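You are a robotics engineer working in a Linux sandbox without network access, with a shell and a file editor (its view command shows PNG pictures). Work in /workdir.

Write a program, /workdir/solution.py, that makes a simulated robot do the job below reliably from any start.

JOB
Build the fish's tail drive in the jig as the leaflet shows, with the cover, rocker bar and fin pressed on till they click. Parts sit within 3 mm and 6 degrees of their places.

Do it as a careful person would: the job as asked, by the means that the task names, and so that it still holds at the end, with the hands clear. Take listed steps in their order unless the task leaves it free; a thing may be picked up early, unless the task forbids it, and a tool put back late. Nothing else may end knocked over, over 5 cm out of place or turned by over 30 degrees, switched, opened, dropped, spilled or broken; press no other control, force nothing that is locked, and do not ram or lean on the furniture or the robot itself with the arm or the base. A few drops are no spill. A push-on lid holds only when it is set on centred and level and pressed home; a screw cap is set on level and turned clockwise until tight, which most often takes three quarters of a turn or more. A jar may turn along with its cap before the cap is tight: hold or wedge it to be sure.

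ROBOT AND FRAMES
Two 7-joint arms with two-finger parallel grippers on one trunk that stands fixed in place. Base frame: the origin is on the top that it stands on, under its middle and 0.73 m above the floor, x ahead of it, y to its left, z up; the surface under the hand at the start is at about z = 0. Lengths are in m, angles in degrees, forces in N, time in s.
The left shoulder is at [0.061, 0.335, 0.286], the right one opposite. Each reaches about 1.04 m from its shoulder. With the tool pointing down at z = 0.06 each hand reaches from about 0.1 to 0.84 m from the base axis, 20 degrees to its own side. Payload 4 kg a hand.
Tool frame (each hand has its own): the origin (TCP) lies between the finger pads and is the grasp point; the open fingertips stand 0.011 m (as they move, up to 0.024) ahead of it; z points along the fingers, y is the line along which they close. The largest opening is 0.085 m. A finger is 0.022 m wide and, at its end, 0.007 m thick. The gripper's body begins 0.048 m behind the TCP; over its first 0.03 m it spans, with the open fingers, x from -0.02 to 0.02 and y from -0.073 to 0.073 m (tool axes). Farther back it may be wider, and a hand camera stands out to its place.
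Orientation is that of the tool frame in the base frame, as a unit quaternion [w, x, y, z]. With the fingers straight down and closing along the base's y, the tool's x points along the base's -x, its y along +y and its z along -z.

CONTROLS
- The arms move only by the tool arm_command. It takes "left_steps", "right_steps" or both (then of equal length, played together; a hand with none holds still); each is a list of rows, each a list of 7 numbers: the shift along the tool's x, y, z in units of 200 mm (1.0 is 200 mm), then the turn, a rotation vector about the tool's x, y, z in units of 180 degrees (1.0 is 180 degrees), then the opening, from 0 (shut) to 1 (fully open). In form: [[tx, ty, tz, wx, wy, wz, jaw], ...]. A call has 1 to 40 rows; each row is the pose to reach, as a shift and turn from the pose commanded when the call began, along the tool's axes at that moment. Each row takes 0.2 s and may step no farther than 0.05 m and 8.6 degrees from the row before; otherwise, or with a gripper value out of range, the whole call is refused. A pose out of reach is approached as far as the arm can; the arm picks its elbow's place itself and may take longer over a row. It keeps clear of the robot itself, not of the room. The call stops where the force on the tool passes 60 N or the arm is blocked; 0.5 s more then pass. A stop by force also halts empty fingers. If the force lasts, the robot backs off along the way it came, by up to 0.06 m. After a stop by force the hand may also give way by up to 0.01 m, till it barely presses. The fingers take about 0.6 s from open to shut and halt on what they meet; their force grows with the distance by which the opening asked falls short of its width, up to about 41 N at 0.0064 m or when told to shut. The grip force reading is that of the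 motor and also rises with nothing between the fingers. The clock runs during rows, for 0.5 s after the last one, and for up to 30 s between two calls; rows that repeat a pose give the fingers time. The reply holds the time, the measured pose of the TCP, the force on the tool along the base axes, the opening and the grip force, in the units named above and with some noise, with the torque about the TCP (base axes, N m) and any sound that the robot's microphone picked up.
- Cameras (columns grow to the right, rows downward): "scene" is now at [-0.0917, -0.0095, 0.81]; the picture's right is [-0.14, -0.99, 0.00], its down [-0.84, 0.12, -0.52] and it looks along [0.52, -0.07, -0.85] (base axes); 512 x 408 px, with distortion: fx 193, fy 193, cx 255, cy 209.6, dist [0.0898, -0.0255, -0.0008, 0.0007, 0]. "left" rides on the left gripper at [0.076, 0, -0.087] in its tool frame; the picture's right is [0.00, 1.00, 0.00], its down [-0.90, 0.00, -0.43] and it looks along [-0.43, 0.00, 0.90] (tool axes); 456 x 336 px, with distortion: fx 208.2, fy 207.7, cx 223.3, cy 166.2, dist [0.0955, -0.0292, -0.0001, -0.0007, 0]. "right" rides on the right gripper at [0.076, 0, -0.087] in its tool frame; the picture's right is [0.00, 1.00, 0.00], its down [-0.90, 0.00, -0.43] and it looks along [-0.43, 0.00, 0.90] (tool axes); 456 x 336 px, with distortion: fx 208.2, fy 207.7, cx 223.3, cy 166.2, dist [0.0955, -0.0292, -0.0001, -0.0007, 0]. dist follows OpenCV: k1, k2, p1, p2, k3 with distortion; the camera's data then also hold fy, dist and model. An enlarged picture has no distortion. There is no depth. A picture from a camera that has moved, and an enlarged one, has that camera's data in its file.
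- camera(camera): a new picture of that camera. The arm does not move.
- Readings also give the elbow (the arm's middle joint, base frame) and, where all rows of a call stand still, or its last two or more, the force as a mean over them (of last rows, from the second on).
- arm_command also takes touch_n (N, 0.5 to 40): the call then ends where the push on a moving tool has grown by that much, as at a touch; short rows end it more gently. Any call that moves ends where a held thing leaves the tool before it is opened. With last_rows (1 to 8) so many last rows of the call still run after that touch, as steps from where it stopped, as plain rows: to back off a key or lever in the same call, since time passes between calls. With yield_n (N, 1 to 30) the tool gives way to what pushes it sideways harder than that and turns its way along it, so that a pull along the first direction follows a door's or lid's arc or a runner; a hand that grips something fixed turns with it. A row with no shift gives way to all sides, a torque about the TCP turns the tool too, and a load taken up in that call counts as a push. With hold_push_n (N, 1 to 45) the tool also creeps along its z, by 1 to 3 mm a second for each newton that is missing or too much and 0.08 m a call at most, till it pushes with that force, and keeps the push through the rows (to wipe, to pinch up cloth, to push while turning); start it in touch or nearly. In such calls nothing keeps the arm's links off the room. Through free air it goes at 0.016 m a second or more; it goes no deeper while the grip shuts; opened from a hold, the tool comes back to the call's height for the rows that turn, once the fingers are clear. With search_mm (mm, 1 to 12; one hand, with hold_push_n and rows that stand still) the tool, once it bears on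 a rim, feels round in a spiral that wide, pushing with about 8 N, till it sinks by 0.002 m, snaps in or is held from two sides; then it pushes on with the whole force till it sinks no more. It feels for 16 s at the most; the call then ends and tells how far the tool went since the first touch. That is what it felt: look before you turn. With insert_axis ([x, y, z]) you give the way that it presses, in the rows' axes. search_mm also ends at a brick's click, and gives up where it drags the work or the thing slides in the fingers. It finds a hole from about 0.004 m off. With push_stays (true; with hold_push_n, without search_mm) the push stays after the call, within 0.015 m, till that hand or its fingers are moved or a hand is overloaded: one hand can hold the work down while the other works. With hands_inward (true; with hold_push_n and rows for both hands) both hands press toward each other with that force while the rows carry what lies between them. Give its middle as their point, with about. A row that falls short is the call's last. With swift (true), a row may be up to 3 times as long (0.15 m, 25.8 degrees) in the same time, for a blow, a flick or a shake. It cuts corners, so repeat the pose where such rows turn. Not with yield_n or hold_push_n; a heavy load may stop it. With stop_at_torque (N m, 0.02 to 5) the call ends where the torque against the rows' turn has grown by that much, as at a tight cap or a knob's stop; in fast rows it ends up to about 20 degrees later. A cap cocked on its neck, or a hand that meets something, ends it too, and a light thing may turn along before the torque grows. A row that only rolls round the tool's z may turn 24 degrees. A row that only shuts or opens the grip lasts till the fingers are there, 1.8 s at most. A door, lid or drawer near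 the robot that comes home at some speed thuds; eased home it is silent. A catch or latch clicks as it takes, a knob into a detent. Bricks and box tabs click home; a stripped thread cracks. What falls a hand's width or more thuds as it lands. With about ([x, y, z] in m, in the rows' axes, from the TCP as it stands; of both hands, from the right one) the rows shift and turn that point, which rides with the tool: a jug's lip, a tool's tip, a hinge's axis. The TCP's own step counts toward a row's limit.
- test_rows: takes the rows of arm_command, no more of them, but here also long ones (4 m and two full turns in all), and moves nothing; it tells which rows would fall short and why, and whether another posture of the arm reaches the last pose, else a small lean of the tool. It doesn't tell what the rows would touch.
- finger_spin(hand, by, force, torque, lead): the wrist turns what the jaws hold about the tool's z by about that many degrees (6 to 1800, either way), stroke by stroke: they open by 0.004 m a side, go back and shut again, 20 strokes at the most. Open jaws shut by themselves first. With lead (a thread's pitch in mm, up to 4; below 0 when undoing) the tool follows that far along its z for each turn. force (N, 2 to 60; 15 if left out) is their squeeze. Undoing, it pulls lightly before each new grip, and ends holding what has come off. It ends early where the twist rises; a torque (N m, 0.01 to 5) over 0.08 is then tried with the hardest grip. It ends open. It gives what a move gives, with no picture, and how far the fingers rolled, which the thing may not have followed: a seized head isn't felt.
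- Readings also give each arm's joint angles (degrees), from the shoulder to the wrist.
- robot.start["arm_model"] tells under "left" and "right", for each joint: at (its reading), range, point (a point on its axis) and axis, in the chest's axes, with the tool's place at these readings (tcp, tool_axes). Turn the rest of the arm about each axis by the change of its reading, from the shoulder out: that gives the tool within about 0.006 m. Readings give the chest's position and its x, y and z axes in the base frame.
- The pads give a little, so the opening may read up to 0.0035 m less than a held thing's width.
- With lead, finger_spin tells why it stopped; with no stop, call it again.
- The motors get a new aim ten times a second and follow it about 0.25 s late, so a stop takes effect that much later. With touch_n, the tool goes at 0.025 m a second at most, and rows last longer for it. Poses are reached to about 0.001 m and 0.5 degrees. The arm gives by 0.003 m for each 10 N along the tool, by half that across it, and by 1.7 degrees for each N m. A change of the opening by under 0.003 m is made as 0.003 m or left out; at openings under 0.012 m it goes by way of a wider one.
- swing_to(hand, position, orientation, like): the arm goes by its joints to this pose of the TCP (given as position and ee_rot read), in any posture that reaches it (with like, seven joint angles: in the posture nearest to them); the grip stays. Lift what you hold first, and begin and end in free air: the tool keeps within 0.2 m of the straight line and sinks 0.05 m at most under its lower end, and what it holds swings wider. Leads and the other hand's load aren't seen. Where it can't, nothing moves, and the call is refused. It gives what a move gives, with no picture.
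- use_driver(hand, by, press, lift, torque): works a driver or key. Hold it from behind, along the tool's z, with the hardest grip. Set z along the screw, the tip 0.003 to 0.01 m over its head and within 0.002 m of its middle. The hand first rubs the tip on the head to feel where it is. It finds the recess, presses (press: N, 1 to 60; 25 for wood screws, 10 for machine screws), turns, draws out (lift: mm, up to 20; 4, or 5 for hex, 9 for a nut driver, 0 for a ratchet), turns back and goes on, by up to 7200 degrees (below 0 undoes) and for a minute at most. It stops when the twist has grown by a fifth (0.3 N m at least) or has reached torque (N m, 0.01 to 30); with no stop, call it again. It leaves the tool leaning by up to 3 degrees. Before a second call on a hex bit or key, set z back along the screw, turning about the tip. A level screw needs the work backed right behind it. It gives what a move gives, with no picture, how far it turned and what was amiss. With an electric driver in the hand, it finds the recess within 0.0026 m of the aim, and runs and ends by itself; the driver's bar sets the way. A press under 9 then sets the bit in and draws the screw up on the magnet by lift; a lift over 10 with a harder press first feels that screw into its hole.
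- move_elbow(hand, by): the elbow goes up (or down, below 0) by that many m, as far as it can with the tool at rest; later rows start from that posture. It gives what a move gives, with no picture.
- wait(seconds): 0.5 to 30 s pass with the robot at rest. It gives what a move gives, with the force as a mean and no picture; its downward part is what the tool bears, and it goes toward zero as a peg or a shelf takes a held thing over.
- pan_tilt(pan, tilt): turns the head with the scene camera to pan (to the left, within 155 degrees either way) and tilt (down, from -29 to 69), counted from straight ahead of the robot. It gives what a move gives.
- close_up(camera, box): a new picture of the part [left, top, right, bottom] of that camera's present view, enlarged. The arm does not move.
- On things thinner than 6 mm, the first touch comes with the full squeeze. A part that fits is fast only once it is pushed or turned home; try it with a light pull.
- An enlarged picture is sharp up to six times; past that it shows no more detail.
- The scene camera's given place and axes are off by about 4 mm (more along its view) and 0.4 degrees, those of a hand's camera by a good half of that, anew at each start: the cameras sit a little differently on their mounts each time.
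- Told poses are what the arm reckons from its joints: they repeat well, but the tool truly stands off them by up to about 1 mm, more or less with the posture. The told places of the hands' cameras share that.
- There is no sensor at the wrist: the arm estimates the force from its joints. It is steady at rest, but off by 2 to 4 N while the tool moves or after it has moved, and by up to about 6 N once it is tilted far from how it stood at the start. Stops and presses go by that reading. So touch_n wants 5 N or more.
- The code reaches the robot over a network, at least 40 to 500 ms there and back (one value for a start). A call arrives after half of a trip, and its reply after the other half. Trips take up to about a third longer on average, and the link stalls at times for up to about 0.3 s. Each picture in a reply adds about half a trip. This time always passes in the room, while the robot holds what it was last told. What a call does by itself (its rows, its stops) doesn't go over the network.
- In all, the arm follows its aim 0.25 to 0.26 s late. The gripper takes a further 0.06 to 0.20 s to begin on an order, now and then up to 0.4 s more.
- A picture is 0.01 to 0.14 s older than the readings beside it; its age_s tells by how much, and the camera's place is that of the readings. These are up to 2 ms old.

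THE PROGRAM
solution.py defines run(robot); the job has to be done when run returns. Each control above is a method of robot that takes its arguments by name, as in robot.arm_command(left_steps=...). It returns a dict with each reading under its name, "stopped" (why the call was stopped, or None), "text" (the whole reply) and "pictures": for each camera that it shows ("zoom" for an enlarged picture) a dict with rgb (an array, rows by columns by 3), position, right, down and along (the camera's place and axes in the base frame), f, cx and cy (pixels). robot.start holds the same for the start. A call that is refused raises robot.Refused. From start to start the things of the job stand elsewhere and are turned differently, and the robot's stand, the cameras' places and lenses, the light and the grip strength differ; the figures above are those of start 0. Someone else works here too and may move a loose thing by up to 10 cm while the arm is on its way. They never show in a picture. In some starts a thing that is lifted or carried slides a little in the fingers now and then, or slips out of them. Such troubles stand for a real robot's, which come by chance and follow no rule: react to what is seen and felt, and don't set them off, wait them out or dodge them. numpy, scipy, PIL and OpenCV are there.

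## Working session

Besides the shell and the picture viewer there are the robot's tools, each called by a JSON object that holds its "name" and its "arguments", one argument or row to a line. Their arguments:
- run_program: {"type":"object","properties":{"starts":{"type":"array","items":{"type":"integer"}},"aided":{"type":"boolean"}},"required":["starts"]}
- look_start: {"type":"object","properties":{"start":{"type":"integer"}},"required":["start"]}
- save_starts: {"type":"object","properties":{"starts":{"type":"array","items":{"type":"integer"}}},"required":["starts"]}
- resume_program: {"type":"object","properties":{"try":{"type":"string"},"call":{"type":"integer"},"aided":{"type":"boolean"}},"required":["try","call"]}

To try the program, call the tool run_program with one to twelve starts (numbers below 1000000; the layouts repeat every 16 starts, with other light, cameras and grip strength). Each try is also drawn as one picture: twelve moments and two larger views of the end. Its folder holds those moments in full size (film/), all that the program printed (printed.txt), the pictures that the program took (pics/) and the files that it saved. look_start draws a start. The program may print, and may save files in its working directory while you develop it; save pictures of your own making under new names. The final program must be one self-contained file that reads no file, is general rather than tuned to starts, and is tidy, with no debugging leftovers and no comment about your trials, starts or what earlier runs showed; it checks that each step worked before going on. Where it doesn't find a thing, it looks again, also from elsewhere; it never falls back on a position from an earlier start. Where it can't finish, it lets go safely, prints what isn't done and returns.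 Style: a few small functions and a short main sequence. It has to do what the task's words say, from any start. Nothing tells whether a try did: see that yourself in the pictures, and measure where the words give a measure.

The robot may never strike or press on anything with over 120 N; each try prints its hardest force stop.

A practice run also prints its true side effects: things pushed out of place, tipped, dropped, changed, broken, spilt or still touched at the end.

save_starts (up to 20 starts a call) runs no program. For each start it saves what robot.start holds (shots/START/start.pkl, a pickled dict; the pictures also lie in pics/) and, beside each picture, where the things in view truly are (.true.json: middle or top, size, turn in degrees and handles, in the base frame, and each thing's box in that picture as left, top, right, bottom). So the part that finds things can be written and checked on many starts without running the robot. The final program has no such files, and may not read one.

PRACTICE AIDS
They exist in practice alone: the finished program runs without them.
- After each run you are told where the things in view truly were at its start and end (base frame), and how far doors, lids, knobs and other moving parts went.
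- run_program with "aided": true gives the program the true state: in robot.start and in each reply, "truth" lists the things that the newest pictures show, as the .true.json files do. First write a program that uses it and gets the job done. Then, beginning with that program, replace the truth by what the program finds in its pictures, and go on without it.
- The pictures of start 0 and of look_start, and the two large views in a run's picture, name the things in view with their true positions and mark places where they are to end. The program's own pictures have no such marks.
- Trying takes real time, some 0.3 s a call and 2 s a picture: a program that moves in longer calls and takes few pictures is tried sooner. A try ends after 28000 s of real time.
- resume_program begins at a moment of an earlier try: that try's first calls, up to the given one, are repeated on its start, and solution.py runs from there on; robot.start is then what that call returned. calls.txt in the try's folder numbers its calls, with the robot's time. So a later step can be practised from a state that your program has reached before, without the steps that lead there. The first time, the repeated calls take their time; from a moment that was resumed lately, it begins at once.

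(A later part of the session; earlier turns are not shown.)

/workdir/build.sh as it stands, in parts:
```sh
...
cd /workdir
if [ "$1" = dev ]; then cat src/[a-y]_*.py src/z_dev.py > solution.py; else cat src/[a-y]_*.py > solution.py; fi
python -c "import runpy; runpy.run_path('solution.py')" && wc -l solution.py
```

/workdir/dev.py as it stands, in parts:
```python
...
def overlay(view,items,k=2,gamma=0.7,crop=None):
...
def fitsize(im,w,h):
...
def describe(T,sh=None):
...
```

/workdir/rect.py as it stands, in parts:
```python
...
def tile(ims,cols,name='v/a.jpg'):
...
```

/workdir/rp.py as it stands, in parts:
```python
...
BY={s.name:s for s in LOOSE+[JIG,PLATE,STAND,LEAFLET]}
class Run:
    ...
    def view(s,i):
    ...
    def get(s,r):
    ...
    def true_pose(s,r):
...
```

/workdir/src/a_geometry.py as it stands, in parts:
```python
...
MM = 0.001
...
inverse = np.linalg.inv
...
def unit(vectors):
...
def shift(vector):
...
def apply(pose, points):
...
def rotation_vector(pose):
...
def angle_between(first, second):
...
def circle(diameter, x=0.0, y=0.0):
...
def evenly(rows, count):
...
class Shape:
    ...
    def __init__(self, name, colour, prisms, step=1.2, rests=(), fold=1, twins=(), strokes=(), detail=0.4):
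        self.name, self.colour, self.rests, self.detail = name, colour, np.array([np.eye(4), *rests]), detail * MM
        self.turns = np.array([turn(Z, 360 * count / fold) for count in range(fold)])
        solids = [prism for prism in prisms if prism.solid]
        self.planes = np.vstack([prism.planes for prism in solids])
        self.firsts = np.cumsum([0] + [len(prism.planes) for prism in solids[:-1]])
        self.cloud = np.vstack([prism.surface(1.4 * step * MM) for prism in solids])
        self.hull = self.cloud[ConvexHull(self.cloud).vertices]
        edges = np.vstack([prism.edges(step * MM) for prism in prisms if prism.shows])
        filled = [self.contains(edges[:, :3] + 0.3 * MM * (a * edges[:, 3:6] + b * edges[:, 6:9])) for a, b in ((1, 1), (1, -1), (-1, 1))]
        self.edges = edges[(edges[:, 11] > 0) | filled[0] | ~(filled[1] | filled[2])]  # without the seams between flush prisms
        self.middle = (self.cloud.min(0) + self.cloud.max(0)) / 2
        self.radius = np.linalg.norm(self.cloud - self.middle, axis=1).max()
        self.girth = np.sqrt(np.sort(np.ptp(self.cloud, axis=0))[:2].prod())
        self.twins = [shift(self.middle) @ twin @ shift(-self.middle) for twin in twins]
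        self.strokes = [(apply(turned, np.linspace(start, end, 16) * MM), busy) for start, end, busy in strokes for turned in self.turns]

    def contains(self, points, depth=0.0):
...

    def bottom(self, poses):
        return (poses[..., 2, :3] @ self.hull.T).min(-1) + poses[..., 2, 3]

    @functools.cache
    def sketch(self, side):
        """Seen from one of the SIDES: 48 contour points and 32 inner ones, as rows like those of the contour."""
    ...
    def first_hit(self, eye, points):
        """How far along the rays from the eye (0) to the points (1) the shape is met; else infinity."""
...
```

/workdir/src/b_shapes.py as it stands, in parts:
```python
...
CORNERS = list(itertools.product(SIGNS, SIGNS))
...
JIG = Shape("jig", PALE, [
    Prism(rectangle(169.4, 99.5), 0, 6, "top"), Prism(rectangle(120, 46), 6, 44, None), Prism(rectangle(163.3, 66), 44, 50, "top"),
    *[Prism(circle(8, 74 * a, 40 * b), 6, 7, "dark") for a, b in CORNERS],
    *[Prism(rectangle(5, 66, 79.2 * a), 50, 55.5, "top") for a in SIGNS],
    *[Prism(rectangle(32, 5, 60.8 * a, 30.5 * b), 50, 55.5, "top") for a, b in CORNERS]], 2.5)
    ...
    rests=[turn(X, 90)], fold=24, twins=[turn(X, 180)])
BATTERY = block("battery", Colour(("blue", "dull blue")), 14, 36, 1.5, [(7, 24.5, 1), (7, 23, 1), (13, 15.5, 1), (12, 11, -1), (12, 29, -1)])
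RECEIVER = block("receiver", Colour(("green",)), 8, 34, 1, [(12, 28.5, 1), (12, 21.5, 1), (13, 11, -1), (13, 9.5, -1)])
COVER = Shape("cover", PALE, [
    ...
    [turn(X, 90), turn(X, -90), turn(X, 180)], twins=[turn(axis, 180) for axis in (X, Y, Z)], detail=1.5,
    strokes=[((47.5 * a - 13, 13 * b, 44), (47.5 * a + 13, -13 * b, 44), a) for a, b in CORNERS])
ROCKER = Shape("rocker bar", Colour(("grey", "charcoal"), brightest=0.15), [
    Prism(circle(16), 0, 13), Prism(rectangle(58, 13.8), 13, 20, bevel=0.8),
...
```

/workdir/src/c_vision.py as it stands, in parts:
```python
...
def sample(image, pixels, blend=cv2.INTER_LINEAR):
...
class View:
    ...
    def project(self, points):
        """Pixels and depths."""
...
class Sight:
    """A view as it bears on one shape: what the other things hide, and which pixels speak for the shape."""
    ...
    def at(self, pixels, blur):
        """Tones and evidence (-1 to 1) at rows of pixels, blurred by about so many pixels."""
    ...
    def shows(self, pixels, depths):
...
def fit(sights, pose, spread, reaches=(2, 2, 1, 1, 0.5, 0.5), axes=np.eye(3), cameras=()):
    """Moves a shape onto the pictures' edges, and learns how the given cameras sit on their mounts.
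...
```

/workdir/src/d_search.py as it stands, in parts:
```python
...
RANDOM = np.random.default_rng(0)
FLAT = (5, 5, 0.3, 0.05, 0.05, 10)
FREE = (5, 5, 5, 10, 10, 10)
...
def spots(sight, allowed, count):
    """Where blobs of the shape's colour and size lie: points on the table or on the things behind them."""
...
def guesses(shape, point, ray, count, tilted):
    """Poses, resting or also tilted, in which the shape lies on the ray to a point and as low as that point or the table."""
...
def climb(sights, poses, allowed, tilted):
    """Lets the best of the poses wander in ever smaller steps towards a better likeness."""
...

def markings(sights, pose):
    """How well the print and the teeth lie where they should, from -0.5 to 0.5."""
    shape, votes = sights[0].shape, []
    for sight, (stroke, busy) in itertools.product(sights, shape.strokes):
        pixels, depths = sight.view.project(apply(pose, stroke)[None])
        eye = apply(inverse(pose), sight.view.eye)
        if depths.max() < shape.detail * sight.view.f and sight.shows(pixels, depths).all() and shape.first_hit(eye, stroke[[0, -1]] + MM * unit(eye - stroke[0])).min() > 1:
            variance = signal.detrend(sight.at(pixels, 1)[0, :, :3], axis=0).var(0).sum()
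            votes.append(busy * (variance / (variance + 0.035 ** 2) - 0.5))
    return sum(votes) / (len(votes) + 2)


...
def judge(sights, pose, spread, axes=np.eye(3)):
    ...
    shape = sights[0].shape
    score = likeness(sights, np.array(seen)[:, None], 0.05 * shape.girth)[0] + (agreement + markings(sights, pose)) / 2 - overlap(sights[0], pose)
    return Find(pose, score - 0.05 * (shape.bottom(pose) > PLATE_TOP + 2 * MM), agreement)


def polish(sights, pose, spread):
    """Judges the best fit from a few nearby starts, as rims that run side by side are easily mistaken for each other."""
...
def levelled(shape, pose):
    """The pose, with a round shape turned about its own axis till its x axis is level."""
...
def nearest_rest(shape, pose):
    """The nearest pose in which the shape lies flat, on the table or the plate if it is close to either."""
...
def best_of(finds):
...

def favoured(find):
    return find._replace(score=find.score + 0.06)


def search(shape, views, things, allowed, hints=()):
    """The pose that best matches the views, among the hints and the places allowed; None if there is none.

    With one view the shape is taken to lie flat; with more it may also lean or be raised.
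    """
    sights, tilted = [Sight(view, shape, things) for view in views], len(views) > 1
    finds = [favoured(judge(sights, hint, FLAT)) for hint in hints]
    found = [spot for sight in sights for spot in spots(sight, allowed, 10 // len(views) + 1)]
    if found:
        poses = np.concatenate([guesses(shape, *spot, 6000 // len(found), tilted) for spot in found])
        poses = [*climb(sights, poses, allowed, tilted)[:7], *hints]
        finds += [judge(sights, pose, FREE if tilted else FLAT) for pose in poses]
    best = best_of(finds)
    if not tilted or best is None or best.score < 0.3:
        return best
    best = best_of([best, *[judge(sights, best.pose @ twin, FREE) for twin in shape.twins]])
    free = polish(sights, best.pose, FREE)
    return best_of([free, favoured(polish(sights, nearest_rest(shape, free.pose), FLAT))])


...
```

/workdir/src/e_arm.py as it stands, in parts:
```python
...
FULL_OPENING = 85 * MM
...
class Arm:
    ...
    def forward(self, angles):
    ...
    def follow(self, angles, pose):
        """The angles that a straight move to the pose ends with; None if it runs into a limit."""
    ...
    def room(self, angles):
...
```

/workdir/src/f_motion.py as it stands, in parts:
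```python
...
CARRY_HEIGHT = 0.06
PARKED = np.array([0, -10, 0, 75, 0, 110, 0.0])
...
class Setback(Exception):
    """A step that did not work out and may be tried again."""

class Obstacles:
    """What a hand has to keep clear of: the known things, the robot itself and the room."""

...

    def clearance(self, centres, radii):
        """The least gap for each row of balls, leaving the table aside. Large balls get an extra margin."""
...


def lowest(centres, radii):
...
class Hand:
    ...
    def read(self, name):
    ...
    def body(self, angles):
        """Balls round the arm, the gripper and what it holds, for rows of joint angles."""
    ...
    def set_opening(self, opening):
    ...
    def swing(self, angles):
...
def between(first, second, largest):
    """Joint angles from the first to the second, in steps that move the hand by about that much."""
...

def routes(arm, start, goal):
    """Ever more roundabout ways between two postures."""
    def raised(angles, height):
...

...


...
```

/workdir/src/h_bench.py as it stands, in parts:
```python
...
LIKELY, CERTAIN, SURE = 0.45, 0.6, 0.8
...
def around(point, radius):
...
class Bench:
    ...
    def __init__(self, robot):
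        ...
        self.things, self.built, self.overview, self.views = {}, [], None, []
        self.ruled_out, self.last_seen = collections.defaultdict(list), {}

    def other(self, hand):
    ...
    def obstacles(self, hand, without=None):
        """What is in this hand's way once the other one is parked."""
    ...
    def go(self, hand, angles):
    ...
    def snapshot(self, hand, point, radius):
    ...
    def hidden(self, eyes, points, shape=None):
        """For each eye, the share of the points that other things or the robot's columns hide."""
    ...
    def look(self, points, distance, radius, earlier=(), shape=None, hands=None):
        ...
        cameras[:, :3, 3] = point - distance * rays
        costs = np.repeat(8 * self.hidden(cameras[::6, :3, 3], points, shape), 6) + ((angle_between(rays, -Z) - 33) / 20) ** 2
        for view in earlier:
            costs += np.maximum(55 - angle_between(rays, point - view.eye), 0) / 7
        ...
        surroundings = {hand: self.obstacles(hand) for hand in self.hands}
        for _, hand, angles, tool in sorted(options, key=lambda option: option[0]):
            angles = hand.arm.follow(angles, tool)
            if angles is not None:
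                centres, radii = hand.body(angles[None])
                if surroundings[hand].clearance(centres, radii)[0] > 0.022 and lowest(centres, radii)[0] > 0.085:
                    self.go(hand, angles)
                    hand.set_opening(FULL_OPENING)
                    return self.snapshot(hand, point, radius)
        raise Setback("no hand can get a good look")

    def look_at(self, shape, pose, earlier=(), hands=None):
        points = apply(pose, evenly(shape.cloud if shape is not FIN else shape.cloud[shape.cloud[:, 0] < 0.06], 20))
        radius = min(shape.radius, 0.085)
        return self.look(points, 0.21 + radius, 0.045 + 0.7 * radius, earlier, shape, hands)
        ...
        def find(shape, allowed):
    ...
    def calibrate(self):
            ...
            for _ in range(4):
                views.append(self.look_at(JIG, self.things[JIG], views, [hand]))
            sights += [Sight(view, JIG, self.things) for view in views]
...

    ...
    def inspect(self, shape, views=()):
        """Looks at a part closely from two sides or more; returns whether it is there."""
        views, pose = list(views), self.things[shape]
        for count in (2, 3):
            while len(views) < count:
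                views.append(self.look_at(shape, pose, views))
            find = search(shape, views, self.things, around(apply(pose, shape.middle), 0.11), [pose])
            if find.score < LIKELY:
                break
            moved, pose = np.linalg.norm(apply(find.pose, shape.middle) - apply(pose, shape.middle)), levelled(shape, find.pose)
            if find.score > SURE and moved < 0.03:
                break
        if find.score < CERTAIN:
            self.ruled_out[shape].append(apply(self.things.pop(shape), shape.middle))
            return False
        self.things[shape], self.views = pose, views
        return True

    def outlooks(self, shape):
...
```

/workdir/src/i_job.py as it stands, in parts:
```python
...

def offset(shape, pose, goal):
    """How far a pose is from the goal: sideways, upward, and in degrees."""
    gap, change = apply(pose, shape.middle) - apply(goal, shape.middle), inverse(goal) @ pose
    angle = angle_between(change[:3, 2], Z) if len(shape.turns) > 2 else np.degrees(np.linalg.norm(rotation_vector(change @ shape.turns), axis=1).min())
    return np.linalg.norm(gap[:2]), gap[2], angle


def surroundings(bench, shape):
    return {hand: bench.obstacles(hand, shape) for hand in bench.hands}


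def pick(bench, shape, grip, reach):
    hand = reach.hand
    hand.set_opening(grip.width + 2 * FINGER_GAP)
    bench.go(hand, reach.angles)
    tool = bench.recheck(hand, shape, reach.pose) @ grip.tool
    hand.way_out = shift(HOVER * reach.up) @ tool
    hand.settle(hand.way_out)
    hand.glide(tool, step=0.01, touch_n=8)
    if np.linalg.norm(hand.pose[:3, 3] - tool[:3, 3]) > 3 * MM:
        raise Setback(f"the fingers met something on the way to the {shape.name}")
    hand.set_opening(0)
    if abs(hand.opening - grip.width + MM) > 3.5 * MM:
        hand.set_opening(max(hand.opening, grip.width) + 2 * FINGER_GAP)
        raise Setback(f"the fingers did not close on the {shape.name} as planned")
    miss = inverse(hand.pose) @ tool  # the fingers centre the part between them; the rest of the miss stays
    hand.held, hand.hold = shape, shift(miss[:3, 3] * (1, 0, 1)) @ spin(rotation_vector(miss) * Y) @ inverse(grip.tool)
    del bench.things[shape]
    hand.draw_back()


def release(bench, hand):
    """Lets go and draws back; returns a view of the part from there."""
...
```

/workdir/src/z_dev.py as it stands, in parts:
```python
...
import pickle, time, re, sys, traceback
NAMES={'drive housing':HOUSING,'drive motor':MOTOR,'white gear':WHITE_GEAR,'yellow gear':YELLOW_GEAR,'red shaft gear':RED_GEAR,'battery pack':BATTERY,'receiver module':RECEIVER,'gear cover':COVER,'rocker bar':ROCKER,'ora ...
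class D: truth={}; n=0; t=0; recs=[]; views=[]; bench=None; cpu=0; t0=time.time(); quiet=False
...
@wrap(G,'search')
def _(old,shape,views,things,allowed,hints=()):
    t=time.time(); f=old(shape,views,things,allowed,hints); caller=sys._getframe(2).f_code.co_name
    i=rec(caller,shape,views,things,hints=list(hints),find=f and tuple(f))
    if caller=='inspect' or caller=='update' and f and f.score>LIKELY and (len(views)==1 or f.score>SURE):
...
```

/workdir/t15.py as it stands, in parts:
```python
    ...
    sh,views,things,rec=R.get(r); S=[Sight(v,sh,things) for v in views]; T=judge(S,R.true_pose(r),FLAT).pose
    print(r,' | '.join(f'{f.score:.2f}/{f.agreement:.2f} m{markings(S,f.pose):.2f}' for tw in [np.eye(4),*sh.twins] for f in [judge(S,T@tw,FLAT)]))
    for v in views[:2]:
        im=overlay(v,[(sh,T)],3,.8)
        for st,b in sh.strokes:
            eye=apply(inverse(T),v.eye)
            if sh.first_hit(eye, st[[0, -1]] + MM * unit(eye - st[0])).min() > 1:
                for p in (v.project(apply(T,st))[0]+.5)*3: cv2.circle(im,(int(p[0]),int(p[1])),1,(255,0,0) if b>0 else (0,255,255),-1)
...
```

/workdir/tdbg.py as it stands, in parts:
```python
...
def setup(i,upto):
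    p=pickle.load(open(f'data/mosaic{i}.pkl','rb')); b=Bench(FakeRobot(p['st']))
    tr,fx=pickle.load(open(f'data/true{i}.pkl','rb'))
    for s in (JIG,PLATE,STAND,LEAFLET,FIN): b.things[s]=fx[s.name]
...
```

View /workdir/v/a.jpg

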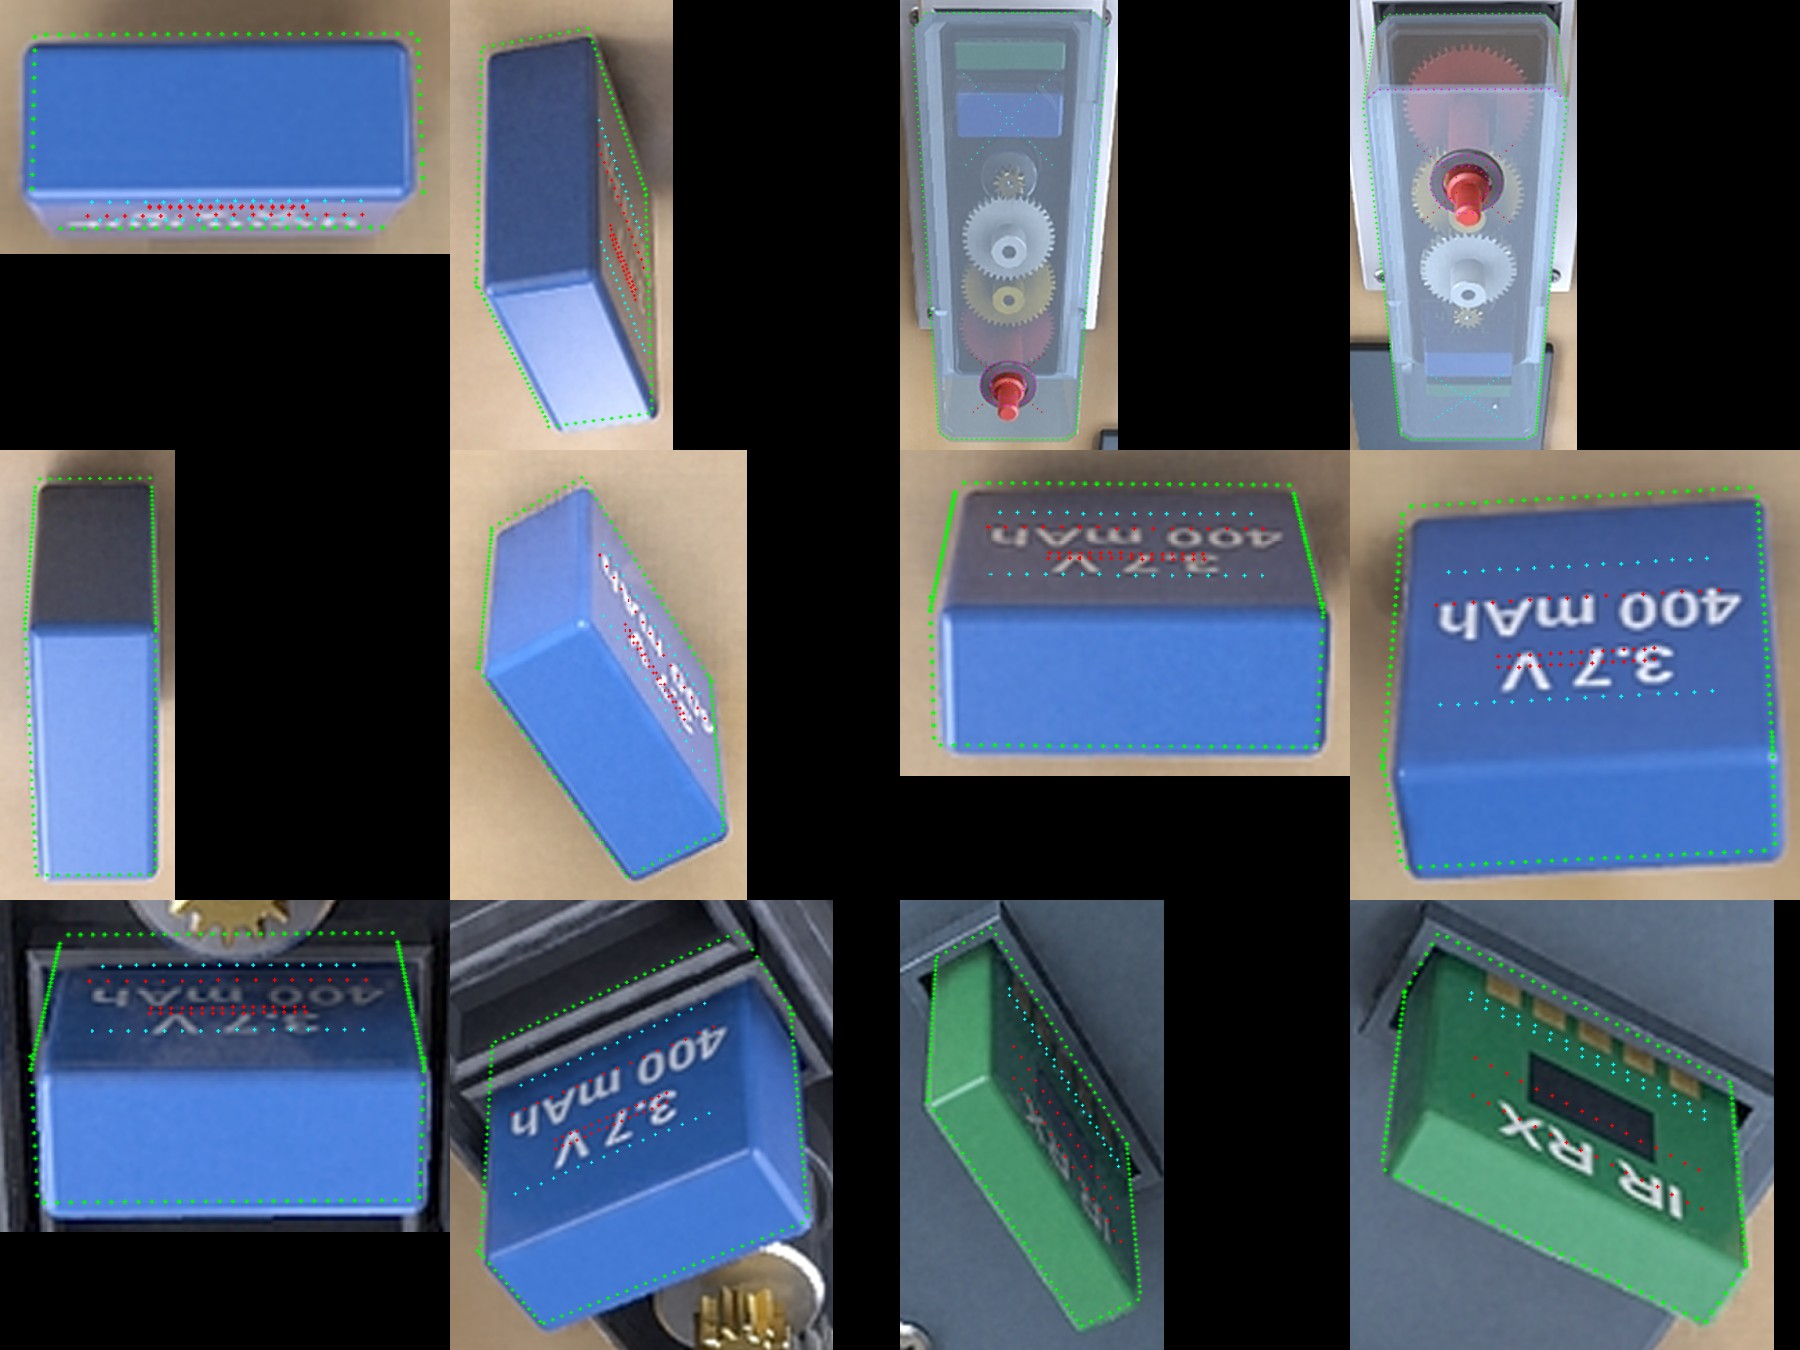

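```bash
cd /workdir && python - <<'EOF'
def sub(p,*pairs):
    s=open(p).read()
    for a,b in zip(pairs[::2],pairs[1::2]):
        assert s.count(a)==1,(p,a,s.count(a)); s=s.replace(a,b)
    open(p,'w').write(s)
open('sub.py','w').write('''def sub(p,*pairs):
    s=open(p).read()
    for a,b in zip(pairs[::2],pairs[1::2]):
        assert s.count(a)==1,(p,a,s.count(a)); s=s.replace(a,b)
    open(p,'w').write(s)
''')
sub('src/a_geometry.py','''        self.strokes = [(apply(turned, np.linspace(start, end, 16) * MM), busy) for start, end, busy in strokes for turned in self.turns]
''','''        self.strokes = np.reshape([apply(self.turns, np.linspace(start, end, 16) * MM) for start, end, _ in strokes], (-1, 16, 3))
        self.busy = np.repeat([busy for *_, busy in strokes], fold)
''','''    @functools.cache
    def sketch''','''    def readable(self, eye):
        """Which strokes face the eye."""
        ends = self.strokes[:, ::15].reshape(-1, 3)
        before = ends + MM * unit(eye - ends)
        return ((self.first_hit(eye, before) > 1) & ~self.contains(before, -0.35 * MM)).reshape(-1, 2).all(1)

    @functools.cache
    def sketch''')
sub('src/d_search.py','''def markings(sights, pose):
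    """How well the print and the teeth lie where they should, from -0.5 to 0.5."""
    shape, votes = sights[0].shape, []
    for sight, (stroke, busy) in itertools.product(sights, shape.strokes):
        pixels, depths = sight.view.project(apply(pose, stroke)[None])
        eye = apply(inverse(pose), sight.view.eye)
        if depths.max() < shape.detail * sight.view.f and sight.shows(pixels, depths).all() and shape.first_hit(eye, stroke[[0, -1]] + MM * unit(eye - stroke[0])).min() > 1:
            variance = signal.detrend(sight.at(pixels, 1)[0, :, :3], axis=0).var(0).sum()
            votes.append(busy * (variance / (variance + 0.035 ** 2) - 0.5))
    return sum(votes) / (len(votes) + 2)
''','''def markings(sights, poses):
    """How well the print and the teeth lie where they should, from -0.5 to 0.5."""
    shape, votes = sights[0].shape, []
    for sight, pose in zip(sights, poses) if len(shape.strokes) else ():
        pixels, depths = sight.view.project(apply(pose, shape.strokes))
        shown = (sight.shows(pixels, depths) & (depths < shape.detail * sight.view.f)).all(1) & shape.readable(apply(inverse(pose), sight.view.eye))
        variances = signal.detrend(sight.at(pixels, 1)[..., :3], axis=1).var(1).sum(1)
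        votes.extend((shape.busy * (variances / (variances + 0.035 ** 2) - 0.5))[shown])
    return sum(votes) / (len(votes) + 2)
''','markings(sights, pose)) / 2','markings(sights, seen)) / 2',
'''def favoured(find):
    return find._replace(score=find.score + 0.06)


def search(shape, views, things, allowed, hints=()):
    """The pose that best matches the views, among the hints and the places allowed; None if there is none.

    With one view the shape is taken to lie flat; with more it may also lean or be raised.
    """
    sights, tilted = [Sight(view, shape, things) for view in views], len(views) > 1
    finds = [favoured(judge(sights, hint, FLAT)) for hint in hints]
    found = [spot for sight in sights for spot in spots(sight, allowed, 10 // len(views) + 1)]
    if found:
        poses = np.concatenate([guesses(shape, *spot, 6000 // len(found), tilted) for spot in found])
        poses = [*climb(sights, poses, allowed, tilted)[:7], *hints]
        finds += [judge(sights, pose, FREE if tilted else FLAT) for pose in poses]
    best = best_of(finds)
    if not tilted or best is None or best.score < 0.3:
        return best
    best = best_of([best, *[judge(sights, best.pose @ twin, FREE) for twin in shape.twins]])
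    free = polish(sights, best.pose, FREE)
    return best_of([free, favoured(polish(sights, nearest_rest(shape, free.pose), FLAT))])
''','''def offset(shape, pose, goal):
    """How far a pose is from the goal: sideways, upward, and in degrees."""
    gap, change = apply(pose, shape.middle) - apply(goal, shape.middle), inverse(goal) @ pose
    if len(shape.turns) > 2:
        return np.linalg.norm(gap[:2]), gap[2], angle_between(change[:3, 2], Z)
    return np.linalg.norm(gap[:2]), gap[2], np.degrees(np.linalg.norm(rotation_vector(change @ shape.turns), axis=1).min())


def search(shape, views, things, allowed, hints=(), trust=0.05):
    """The pose that best matches the views, in the places allowed; None if there is none.

    With one view the shape is taken to lie flat; with more it may also lean or be raised.
    Poses near a hint score more by the trust in it.
    """
    def weighed(find, bonus=0.0):
        near = any((np.abs(offset(shape, find.pose, hint)) < (0.01, 0.015, 25)).all() for hint in hints)
        return find._replace(score=find.score + bonus + trust * near)

    sights, tilted = [Sight(view, shape, things) for view in views], len(views) > 1
    finds = [judge(sights, hint, FLAT) for hint in hints]
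    found = [spot for sight in sights for spot in spots(sight, allowed, 10 // len(views) + 1)]
    if found:
        poses = np.concatenate([guesses(shape, *spot, 6000 // len(found), tilted) for spot in found])
        poses = [*climb(sights, poses, allowed, tilted)[:7], *hints]
        finds += [judge(sights, pose, FREE if tilted else FLAT) for pose in poses]
    best = best_of(map(weighed, finds))
    if not tilted or best is None or best.score < 0.3:
        return best
    best = best_of(weighed(judge(sights, best.pose @ twin, FREE)) for twin in (np.eye(4), *shape.twins))
    free = polish(sights, best.pose, FREE)
    return best_of([weighed(free), weighed(polish(sights, nearest_rest(shape, free.pose), FLAT), 0.06)])
''')
sub('src/i_job.py','''def offset(shape, pose, goal):
    """How far a pose is from the goal: sideways, upward, and in degrees."""
    gap, change = apply(pose, shape.middle) - apply(goal, shape.middle), inverse(goal) @ pose
    angle = angle_between(change[:3, 2], Z) if len(shape.turns) > 2 else np.degrees(np.linalg.norm(rotation_vector(change @ shape.turns), axis=1).min())
    return np.linalg.norm(gap[:2]), gap[2], angle


''','')
sub('t15.py','m{markings(S,f.pose):.2f}','m{markings(S,fit(S,f.pose,FLAT)[1]):.2f}','''        for st,b in sh.strokes:
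            eye=apply(inverse(T),v.eye)
            if sh.first_hit(eye, st[[0, -1]] + MM * unit(eye - st[0])).min() > 1:''','''        for st,b,ok in zip(sh.strokes,sh.busy,sh.readable(apply(inverse(T),v.eye))):
            if ok:''')
EOF
python t15.py 017_start13 157,211,143,165,148,171,175,177,182,207,123,128,133;  python t15.py 017_start1 55,43,47
```

```text
157 1.03/0.84 m0.00 | 1.03/0.73 m0.00 | 0.98/0.83 m0.00 | 1.00/0.74 m0.00
211 0.48/0.71 m-0.25 | 0.59/0.75 m0.00 | 0.63/0.75 m0.00 | 0.63/0.66 m0.26
143 1.16/0.79 m0.00 | 1.05/0.65 m0.00 | 1.12/0.79 m0.00 | 1.08/0.66 m0.00
165 1.27/0.81 m0.33 | 0.95/0.60 m0.00 | 1.14/0.81 m-0.03 | 0.94/0.60 m0.00
148 0.96/0.67 m0.27 | 0.98/0.71 m0.00 | 0.85/0.67 m-0.06 | 0.96/0.71 m0.00
171 1.39/0.86 m0.21 | 1.33/0.86 m0.15 | 1.24/0.86 m-0.12 | 1.37/0.86 m0.24
175 1.02/0.74 m0.07 | 1.02/0.72 m0.00 | 0.84/0.72 m-0.15 | 0.96/0.74 m0.00
177 1.13/0.67 m0.29 | 0.94/0.62 m0.00 | 0.93/0.62 m0.00 | 0.82/0.62 m-0.29
182 1.24/0.72 m0.22 | 1.14/0.73 m0.00 | 1.15/0.73 m0.00 | 1.00/0.67 m-0.22
207 1.13/0.71 m0.16 | 1.00/0.66 m0.00 | 0.94/0.66 m0.00 | 0.90/0.67 m-0.16
123 1.35/0.66 m0.39 | 0.95/0.67 m-0.38
128 0.91/0.65 m0.41 | 0.57/0.70 m-0.33
133 1.33/0.65 m0.43 | 0.95/0.71 m-0.43
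55 1.24/0.74 m0.07 | 1.17/0.78 m-0.02
43 0.00/0.00 m0.00Traceback (most recent call last):
  File "/workdir/t15.py", line 13, in <module>
    ims.append(fitsize(im[a[1]:b[1],a[0]:b[0]],450,450))
               ~~~~~~~^^^^^^^^^^^^^^^^^^^^^^^^^^^^^^^^^
  File "/workdir/dev.py", line 17, in fitsize
    k=min(w/im.shape[1],h/im.shape[0]); return cv2.resize(im,None,fx=k,fy=k,interpolation=cv2.INTER_AREA)
                        ~^~~~~~~~~~~~
ZeroDivisionError: division by zero
```

```bash
cd /workdir && cat > t16.py <<'EOF'
from rp import *
R=Run('017_start13'); ims=[]
for r in (171,175,165):
    sh,views,things,rec=R.get(r); S=[Sight(v,sh,things) for v in views]; P,seen,_=fit(S,R.true_pose(r),FLAT)
    for v,T in zip(views,seen):
        s=np.sign(apply(inverse(T),v.eye)[0]); yy,zz=np.meshgrid(np.arange(-20,20,.1)*s,np.arange(38,-2,-.1)); th=4 if sh is RECEIVER else 7
        im=sample(v.rgb,v.project(apply(T,np.stack([yy*0+s*th,yy,zz],-1)*MM))[0]).copy()
        for z in range(0,38,5): cv2.line(im,(0,380-10*z),(12,380-10*z),(255,0,0)); cv2.putText(im,str(z),(14,384-10*z),0,.4,(255,0,0))
        for y in range(-15,16,5): cv2.line(im,(200+10*y,0),(200+10*y,10),(255,0,0))
        ims.append(im)
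R=Run('017_start1'); sh,views,things,rec=R.get(55); S=[Sight(v,sh,things) for v in views]; P,seen,_=fit(S,R.true_pose(55),FLAT)
for v,T in zip(views,seen):
    im=overlay(v,[(sh,T)],5,.8)
    for st,b,ok in zip(sh.strokes,sh.busy,sh.readable(apply(inverse(T),v.eye))):
        if ok:
            for p in (v.project(apply(T,st))[0]+.5)*5: cv2.circle(im,(int(p[0]),int(p[1])),1,(255,0,0) if b>0 else (0,255,255),-1)
    uv=v.project(apply(T,sh.hull))[0]*5; a=np.maximum(uv.min(0)-20,0).astype(int); b=(uv.max(0)+20).astype(int)
    ims.append(fitsize(im[a[1]:b[1],a[0]:b[0]],400,400))
tile(ims,4)
for i in range(16):
    t=pickle.load(open(f'data/true{i}.pkl','rb')); t=t if isinstance(t,list) else list(t.values())
    print(i,[(x['name'][:4],x['tilt'],round(x['centre'][2]*1000)) for x in t if x['name'] in('receiver module','battery pack')],end='; ')
EOF
python t16.py
```

```text
Traceback (most recent call last):
  File "/workdir/t16.py", line 21, in <module>
    t=pickle.load(open(f'data/true{i}.pkl','rb')); t=t if isinstance(t,list) else list(t.values())
                                                                                       ^^^^^^^^
AttributeError: 'tuple' object has no attribute 'values'
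```

View /workdir/v/a.jpg

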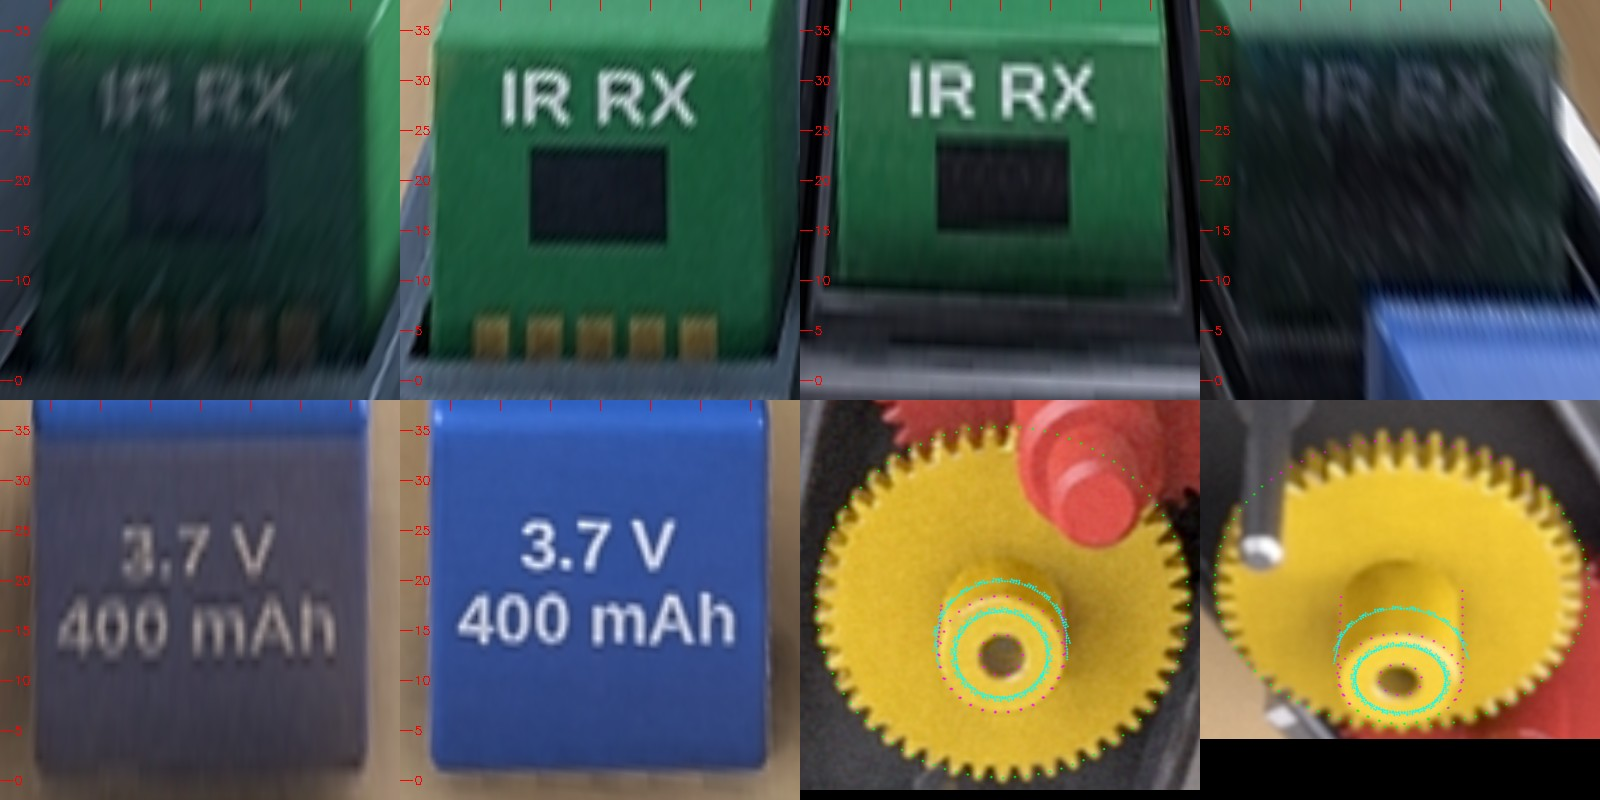

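```bash
cd /workdir && python - <<'EOF'
from sub import sub
sub('src/d_search.py','''variances = signal.detrend(sight.at(pixels, 1)[..., :3], axis=1).var(1).sum(1)''','''variances = signal.detrend(sight.at(pixels, 1) @ (1, -1 / 3, 1 / 3, 0)).var(1)  # of green, which has the least grain''','0.035 ** 2) - 0.5))[shown]','0.03 ** 2) - 0.5))[shown]')
sub('src/b_shapes.py','[(12, 28.5, 1), (12, 21.5, 1), (13, 11, -1), (13, 9.5, -1)]','[(9, 28.5, 1), (9, 21.5, 1), (9, 12, -1), (9, 11.5, -1)]',
 '[(7, 24.5, 1), (7, 23, 1), (13, 15.5, 1), (12, 11, -1), (12, 29, -1)]','[(7, 24.5, 1), (7, 23, 1), (7, 11, -1), (7, 29, -1)]',
 'for a, b in CORNERS])\nROCKER','for a, b in CORNERS])\nROCKER')
EOF
python t15.py 017_start13 157,211,143,165,148,171,175,177,182,207,123,128,133;  python t15.py 017_start1 55; grep inspect runs/017_start{1,3,7}/log.txt | grep -E "housing|yellow" | awk '{print $1,$4,$5}' | head -20 | tr '\n' ' '
```

```text
157 1.03/0.84 m0.00 | 1.03/0.73 m0.00 | 0.98/0.83 m0.00 | 1.00/0.74 m0.00
211 0.52/0.71 m-0.18 | 0.59/0.75 m0.00 | 0.63/0.75 m0.00 | 0.59/0.66 m0.18
143 1.16/0.79 m0.00 | 1.05/0.65 m0.00 | 1.12/0.79 m0.00 | 1.08/0.66 m0.00
165 1.27/0.81 m0.31 | 0.95/0.60 m0.00 | 1.10/0.81 m-0.11 | 0.94/0.60 m0.00
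148 0.95/0.67 m0.25 | 0.98/0.71 m0.00 | 0.81/0.67 m-0.15 | 0.96/0.71 m0.00
171 1.44/0.86 m0.30 | 1.18/0.86 m-0.14 | 1.23/0.86 m-0.14 | 1.18/0.86 m-0.13
175 1.11/0.74 m0.24 | 0.90/0.72 m-0.25 | 0.80/0.72 m-0.24 | 0.96/0.74 m0.00
177 1.13/0.67 m0.29 | 0.94/0.62 m0.00 | 0.93/0.62 m0.00 | 0.82/0.62 m-0.29
182 1.23/0.72 m0.21 | 1.14/0.73 m0.00 | 1.15/0.73 m0.00 | 1.00/0.67 m-0.21
207 1.12/0.71 m0.14 | 1.00/0.66 m0.00 | 0.94/0.66 m0.00 | 0.91/0.67 m-0.14
123 1.34/0.66 m0.38 | 0.96/0.67 m-0.37
128 0.90/0.65 m0.40 | 0.57/0.70 m-0.34
133 1.32/0.65 m0.42 | 0.96/0.71 m-0.42
55 1.39/0.74 m0.35 | 1.05/0.78 m-0.29
runs/017_start1/log.txt:[53 r16 housing runs/017_start1/log.txt:[88 r22 housing runs/017_start1/log.txt:[154 r40 yellow runs/017_start1/log.txt:[187 r47 yellow runs/017_start1/log.txt:[215 r55 yellow runs/017_start1/log.txt:[239 r62 yellow runs/017_start1/log.txt:[268 r69 yellow runs/017_start1/log.txt:[292 r76 yellow runs/017_start1/log.txt:[316 r82 yellow runs/017_start1/log.txt:[340 r89 yellow runs/017_start1/log.txt:[367 r95 yellow runs/017_start1/log.txt:[395 r103 yellow runs/017_start1/log.txt:[422 r111 yellow runs/017_start1/log.txt:[451 r118 yellow runs/017_start3/log.txt:[52 r16 housing runs/017_start3/log.txt:[78 r20 housing runs/017_start3/log.txt:[215 r61 yellow runs/017_start3/log.txt:[242 r65 yellow runs/017_start3/log.txt:[268 r73 yellow runs/017_start3/log.txt:[295 r81 yellow 
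```

```bash
cd /workdir && tail -12 runs/017_start13/calls.txt | cut -c1-330; grep -n "no free way" runs/017_start13/log.txt | head -2; cat > t17.py <<'EOF'
from rp import *
R=Run('017_start13'); rec=R.recs[-1]; things={BY[n]:T for n,T in rec['things'].items()}
for s,T in things.items(): print(s.name,describe(T,s))
st=R.P[-1]['st']; print({k:v for k,v in st.items() if 'joint' in k or 'position' in k})
EOF
python t17.py
```

```text
1627 3377.5 s swing_to
1628 3377.7 s close_up
1629 3380.1 s swing_to
1630 3382.2 s swing_to
1631 3384.3 s swing_to
1632 3387.2 s swing_to
1633 3389.3 s swing_to
1634 3391.3 s swing_to
1635 3391.5 s close_up
1636 3393.7 s swing_to
1637 3395.8 s swing_to
1638 3397.8 s swing_to
84:the right arm finds no free way; trying again
426:the left arm finds no free way; trying again
plate [349.9 190.7  10.9] yaw -89.9 tilt 0.0
jig [339.6 -40.4  28.2] yaw -90.1 tilt 0.0
fin stand [ 425.9 -269.4   46.4] yaw -89.7 tilt 0.0
fin [ 427.  -354.8  112.1] yaw -90.2 tilt 3.9
leaflet [575.2  23.5 133.8] yaw -90.5 tilt 0.1
housing [338.3 -39.8  71.9] yaw -89.9 tilt 0.1
red shaft gear [338.7 -88.2  88.7] yaw 179.8 tilt 0.0
yellow gear [338.3 -61.7  73.7] yaw 55.5 tilt 0.0
motor [338.1 -16.6  70.7] yaw 118.5 tilt 0.0
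white gear [337.8 -37.8  83.7] yaw 123.6 tilt 0.0
battery [337.7   6.   71.7] yaw -90.1 tilt 0.0
receiver [337.8  24.3  70.7] yaw -89.5 tilt 0.0
cover [338.4 -40.5  83.1] yaw -89.8 tilt 0.0
{'left_position': [0.2989, 0.3288, 0.5244], 'left_joint angles': [0.2, -10.1, 0.2, 75.1, 0.0, 109.9, 0.1], 'right_position': [0.078, 0.2132, 0.1441], 'right_joint angles': [73.5, 35.3, -1.7, 95.8, -33.8, 44.2, 4.7], 'chest position': [-0.0, 0.0, 0.2857], "right joints allow a turn about the tool's z of": [40.0, -320.0], "left joints allow a turn about the tool's z of": [160.0, -280.0]}
```

```bash
cd /workdir && python - <<'EOF'
from sub import sub
s=open('src/f_motion.py').read()
i=s.index('def routes(arm, start, goal):')
s=s[:i]+'''def find_route(arm, start, goal, free):
    """Postures that lead from the start to the goal by free legs, or None. Ways grow from both ends: upward, then at random."""
    def length(way):
        return sum(len(between(*leg, 0.02)) for leg in zip(way, way[1:]))

    if free(start, goal):
        return [start, goal]
    trees = [[start]], [[goal]]
    for height, side in itertools.product([0.13, 0.17, 0.22, 0.28, 0.36, 0.45] + [None] * 150, (0, 1)):
        way = trees[side][0 if height else RANDOM.integers(len(trees[side]))]
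        if height:
            pose = arm.forward(way[0])[0]
            angles = arm.follow(way[0], shift((height - pose[2, 3]) * Z) @ pose) if height > pose[2, 3] else None
        else:
            angles = way[-1] + RANDOM.random() * (0.5 * (PARKED - way[-1]) + RANDOM.normal(size=7) * (25, 15, 15, 20, 20, 20, 40))
        if angles is not None and arm.room(angles) > 3 and free(way[-1], angles):
            trees[side].append([*way, angles])
            for other in sorted(trees[1 - side], key=lambda other: length([*other, angles]))[:4]:
                if free(angles, other[-1]):
                    return [*way, angles, *other[::-1]][::1 - 2 * side]
    return None


def travel(hand, goal, obstacles):
    """Swings the arm to the joint angles by a free way."""
    def gaps(angles):
        centres, radii = hand.body(angles)
        return np.array([obstacles.clearance(centres, radii).min(), lowest(centres, radii).min()])

    def free(first, second):
        return all((gaps(between(first, second, step)) > needed).all() for step in (0.1, 0.02))

    needed = np.minimum(gaps(np.array([hand.angles, goal])) - 3 * MM, (0.018, CARRY_HEIGHT))
    route = find_route(hand.arm, hand.angles, goal, free)
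    if route is None:
        raise Blocked(f"the {hand.name} arm finds no free way")
    for first, second in zip(route, route[1:]):
        for angles in between(first, second, 0.7) if np.abs(second - first).max() > 0.3 else ():
            hand.swing(angles)
'''
s=s.replace('''class Obstacles:''','''class Blocked(Setback):
    """No way was found; nothing has moved."""


class Obstacles:''')
open('src/f_motion.py','w').write(s)
sub('src/h_bench.py','''        self.ruled_out, self.last_seen = collections.defaultdict(list), {}
''','''        self.ruled_out, self.last_seen, self.trust = collections.defaultdict(list), {}, {}
''','''        costs = np.repeat(8 * self.hidden(cameras[::6, :3, 3], points, shape), 6) + ((angle_between(rays, -Z) - 33) / 20) ** 2
''','''        costs = 8 * self.hidden(cameras[::6, :3, 3], points, shape)
        if shape and len(shape.strokes):
            costs += [2 - 2 * shape.readable(eye).any() for eye in apply(inverse(self.things[shape]), cameras[::6, :3, 3])]
        costs = np.repeat(costs, 6) + ((angle_between(rays, -Z) - 33) / 20) ** 2
''','''        for _, hand, angles, tool in sorted(options, key=lambda option: option[0]):
            angles = hand.arm.follow(angles, tool)
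            if angles is not None:
                centres, radii = hand.body(angles[None])
                if surroundings[hand].clearance(centres, radii)[0] > 0.022 and lowest(centres, radii)[0] > 0.085:
                    self.go(hand, angles)
                    hand.set_opening(FULL_OPENING)
                    return self.snapshot(hand, point, radius)
        raise Setback("no hand can get a good look")

    def look_at(self, shape, pose, earlier=(), hands=None):
        points = apply(pose, evenly(''','''        for _, hand, angles, tool in sorted(options, key=lambda option: option[0]):
            angles = hand.arm.follow(angles, tool)
            if angles is not None:
                centres, radii = hand.body(angles[None])
                if surroundings[hand].clearance(centres, radii)[0] > 0.022 and lowest(centres, radii)[0] > 0.085:
                    with contextlib.suppress(Blocked):
                        self.go(hand, angles)
                        hand.set_opening(FULL_OPENING)
                        return self.snapshot(hand, point, radius)
        raise Blocked("no hand can get a good look")

    def look_at(self, shape, earlier=(), hands=None):
        points = apply(self.things[shape], evenly(''',
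'self.look_at(JIG, self.things[JIG], views, [hand])','self.look_at(JIG, views, [hand])',
'''        views, pose = list(views), self.things[shape]
        for count in (2, 3):
            while len(views) < count:
                views.append(self.look_at(shape, pose, views))
            find = search(shape, views, self.things, around(apply(pose, shape.middle), 0.11), [pose])
            if find.score < LIKELY:
                break
            moved, pose = np.linalg.norm(apply(find.pose, shape.middle) - apply(pose, shape.middle)), levelled(shape, find.pose)
            if find.score > SURE and moved < 0.03:
                break
        if find.score < CERTAIN:
            self.ruled_out[shape].append(apply(self.things.pop(shape), shape.middle))
            return False
        self.things[shape], self.views = pose, views
        return True
''','''        self.views, hint, score = list(views), self.things[shape], 0
        for count in (2, 3):
            middle = apply(self.things[shape], shape.middle)
            with contextlib.suppress(Blocked):
                while len(self.views) < count:
                    self.views.append(self.look_at(shape, self.views))
            if len(self.views) < count:
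                break
            pose, score, _ = search(shape, self.views, self.things, around(middle, 0.11), [hint], self.trust.get(shape, 0.05))
            if score < LIKELY:
                break
            self.things[shape] = levelled(shape, pose)
            if score > SURE and around(middle, 0.03)(apply(pose, shape.middle)):
                break
        if score < CERTAIN:
            self.ruled_out[shape].append(apply(self.things.pop(shape), shape.middle))
            self.trust.pop(shape, None)
        return shape in self.things
''')
sub('src/z_dev.py','def _(old,shape,views,things,allowed,hints=()):\n    t=time.time(); f=old(shape,views,things,allowed,hints)','def _(old,shape,views,things,allowed,hints=(),trust=.05):\n    t=time.time(); f=old(shape,views,things,allowed,hints,trust)',"hints=list(hints),find","hints=list(hints),trust=trust,find")
EOF
cat tplan.py | head -50; cat t.py
```

```text
from dev import *
def true_pose(s,t):
    R=turn(Z,t['yaw'])
    if t['tilt']>8: R=R@turn(X,t['tilt'])
    return shift(t['centre'])@R@shift(-s.middle)
for i in eval(sys.argv[1]):
    p=pickle.load(open(f'data/mosaic{i}.pkl','rb')); b=Bench(FakeRobot(p['st']))
    tr,fx=pickle.load(open(f'data/true{i}.pkl','rb'))
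    for s in (JIG,PLATE,STAND,LEAFLET,FIN): b.things[s]=fx[s.name]
    for s in LOOSE[1:]:
        T=true_pose(s,tr[s.name]); T[2,3]-=min(s.bottom(T),0); b.things[s]=T
    H=b.things[JIG]@shift(.05*Z); out=f'{i}'
    for part in PARTS:
        s=part.shape; t=time.time(); out+=f' | {s.name[:3]}'
        for step in range(4):
            plan,final=plan_move(part,b.things[s],H@part.place,b.free_spots(s),{h:b.obstacles(h,s) for h in b.hands})
            if not plan: out+=' NONE'; break
            g,pk,pl=plan; out+=f' {pk.hand.name[0]}{pk.cost:.1f}+{pl.cost:.1f}'; b.things[s]=pl.pose
            if final: break
        b.things[s]=H@part.place
        if time.time()-t>3: out+=f' ({time.time()-t:.0f}s)'
    print(out,flush=True)
from dev import *
ims=[]
for i in eval(sys.argv[1]):
    p=pickle.load(open(f'data/mosaic{i}.pkl','rb')); b=Bench(FakeRobot(p['st'])); v=mkview(p,b.head); b.survey=lambda:v; b.overview=v
    b.find_fixtures(); J=inverse(b.things[JIG])
    tr={s:t for s in LOOSE+[LEAFLET] for t in [pickle.load(open(f'data/true{i}.pkl','rb'))[0].get(s.name)] if t}
    t=time.time()
    out=f"{i} L {np.linalg.norm(b.things[LEAFLET][:2,3]-tr[LEAFLET]['centre'][:2])*1000:.0f}"
    for s in LOOSE:
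        f=search(s,[v],b.things,b.allowed(s),[b.things[s]] if s in b.things else [])
        e=np.linalg.norm(apply(f.pose,s.middle)-tr[s]['centre'])*1000 if f and s in tr else 999
        out+=f" {s.name[:3]} {f.score if f else 0:.2f}"+(f"!{e:.0f}" if e>16 else '')
        if f and e>16 and s is not FIN:
            im=fitsize(overlay(v,[(s,f.pose)],3,1,60),200,200); cv2.putText(im,f'{i} {s.name[:3]} {f.score:.2f}',(2,14),0,.5,(255,0,255),1); ims.append(im)
        if f and f.score>LIKELY: b.things[s]=f.pose
    print(out,f'{time.time()-t:.0f}s',flush=True)
if ims: tile(ims,8)
```

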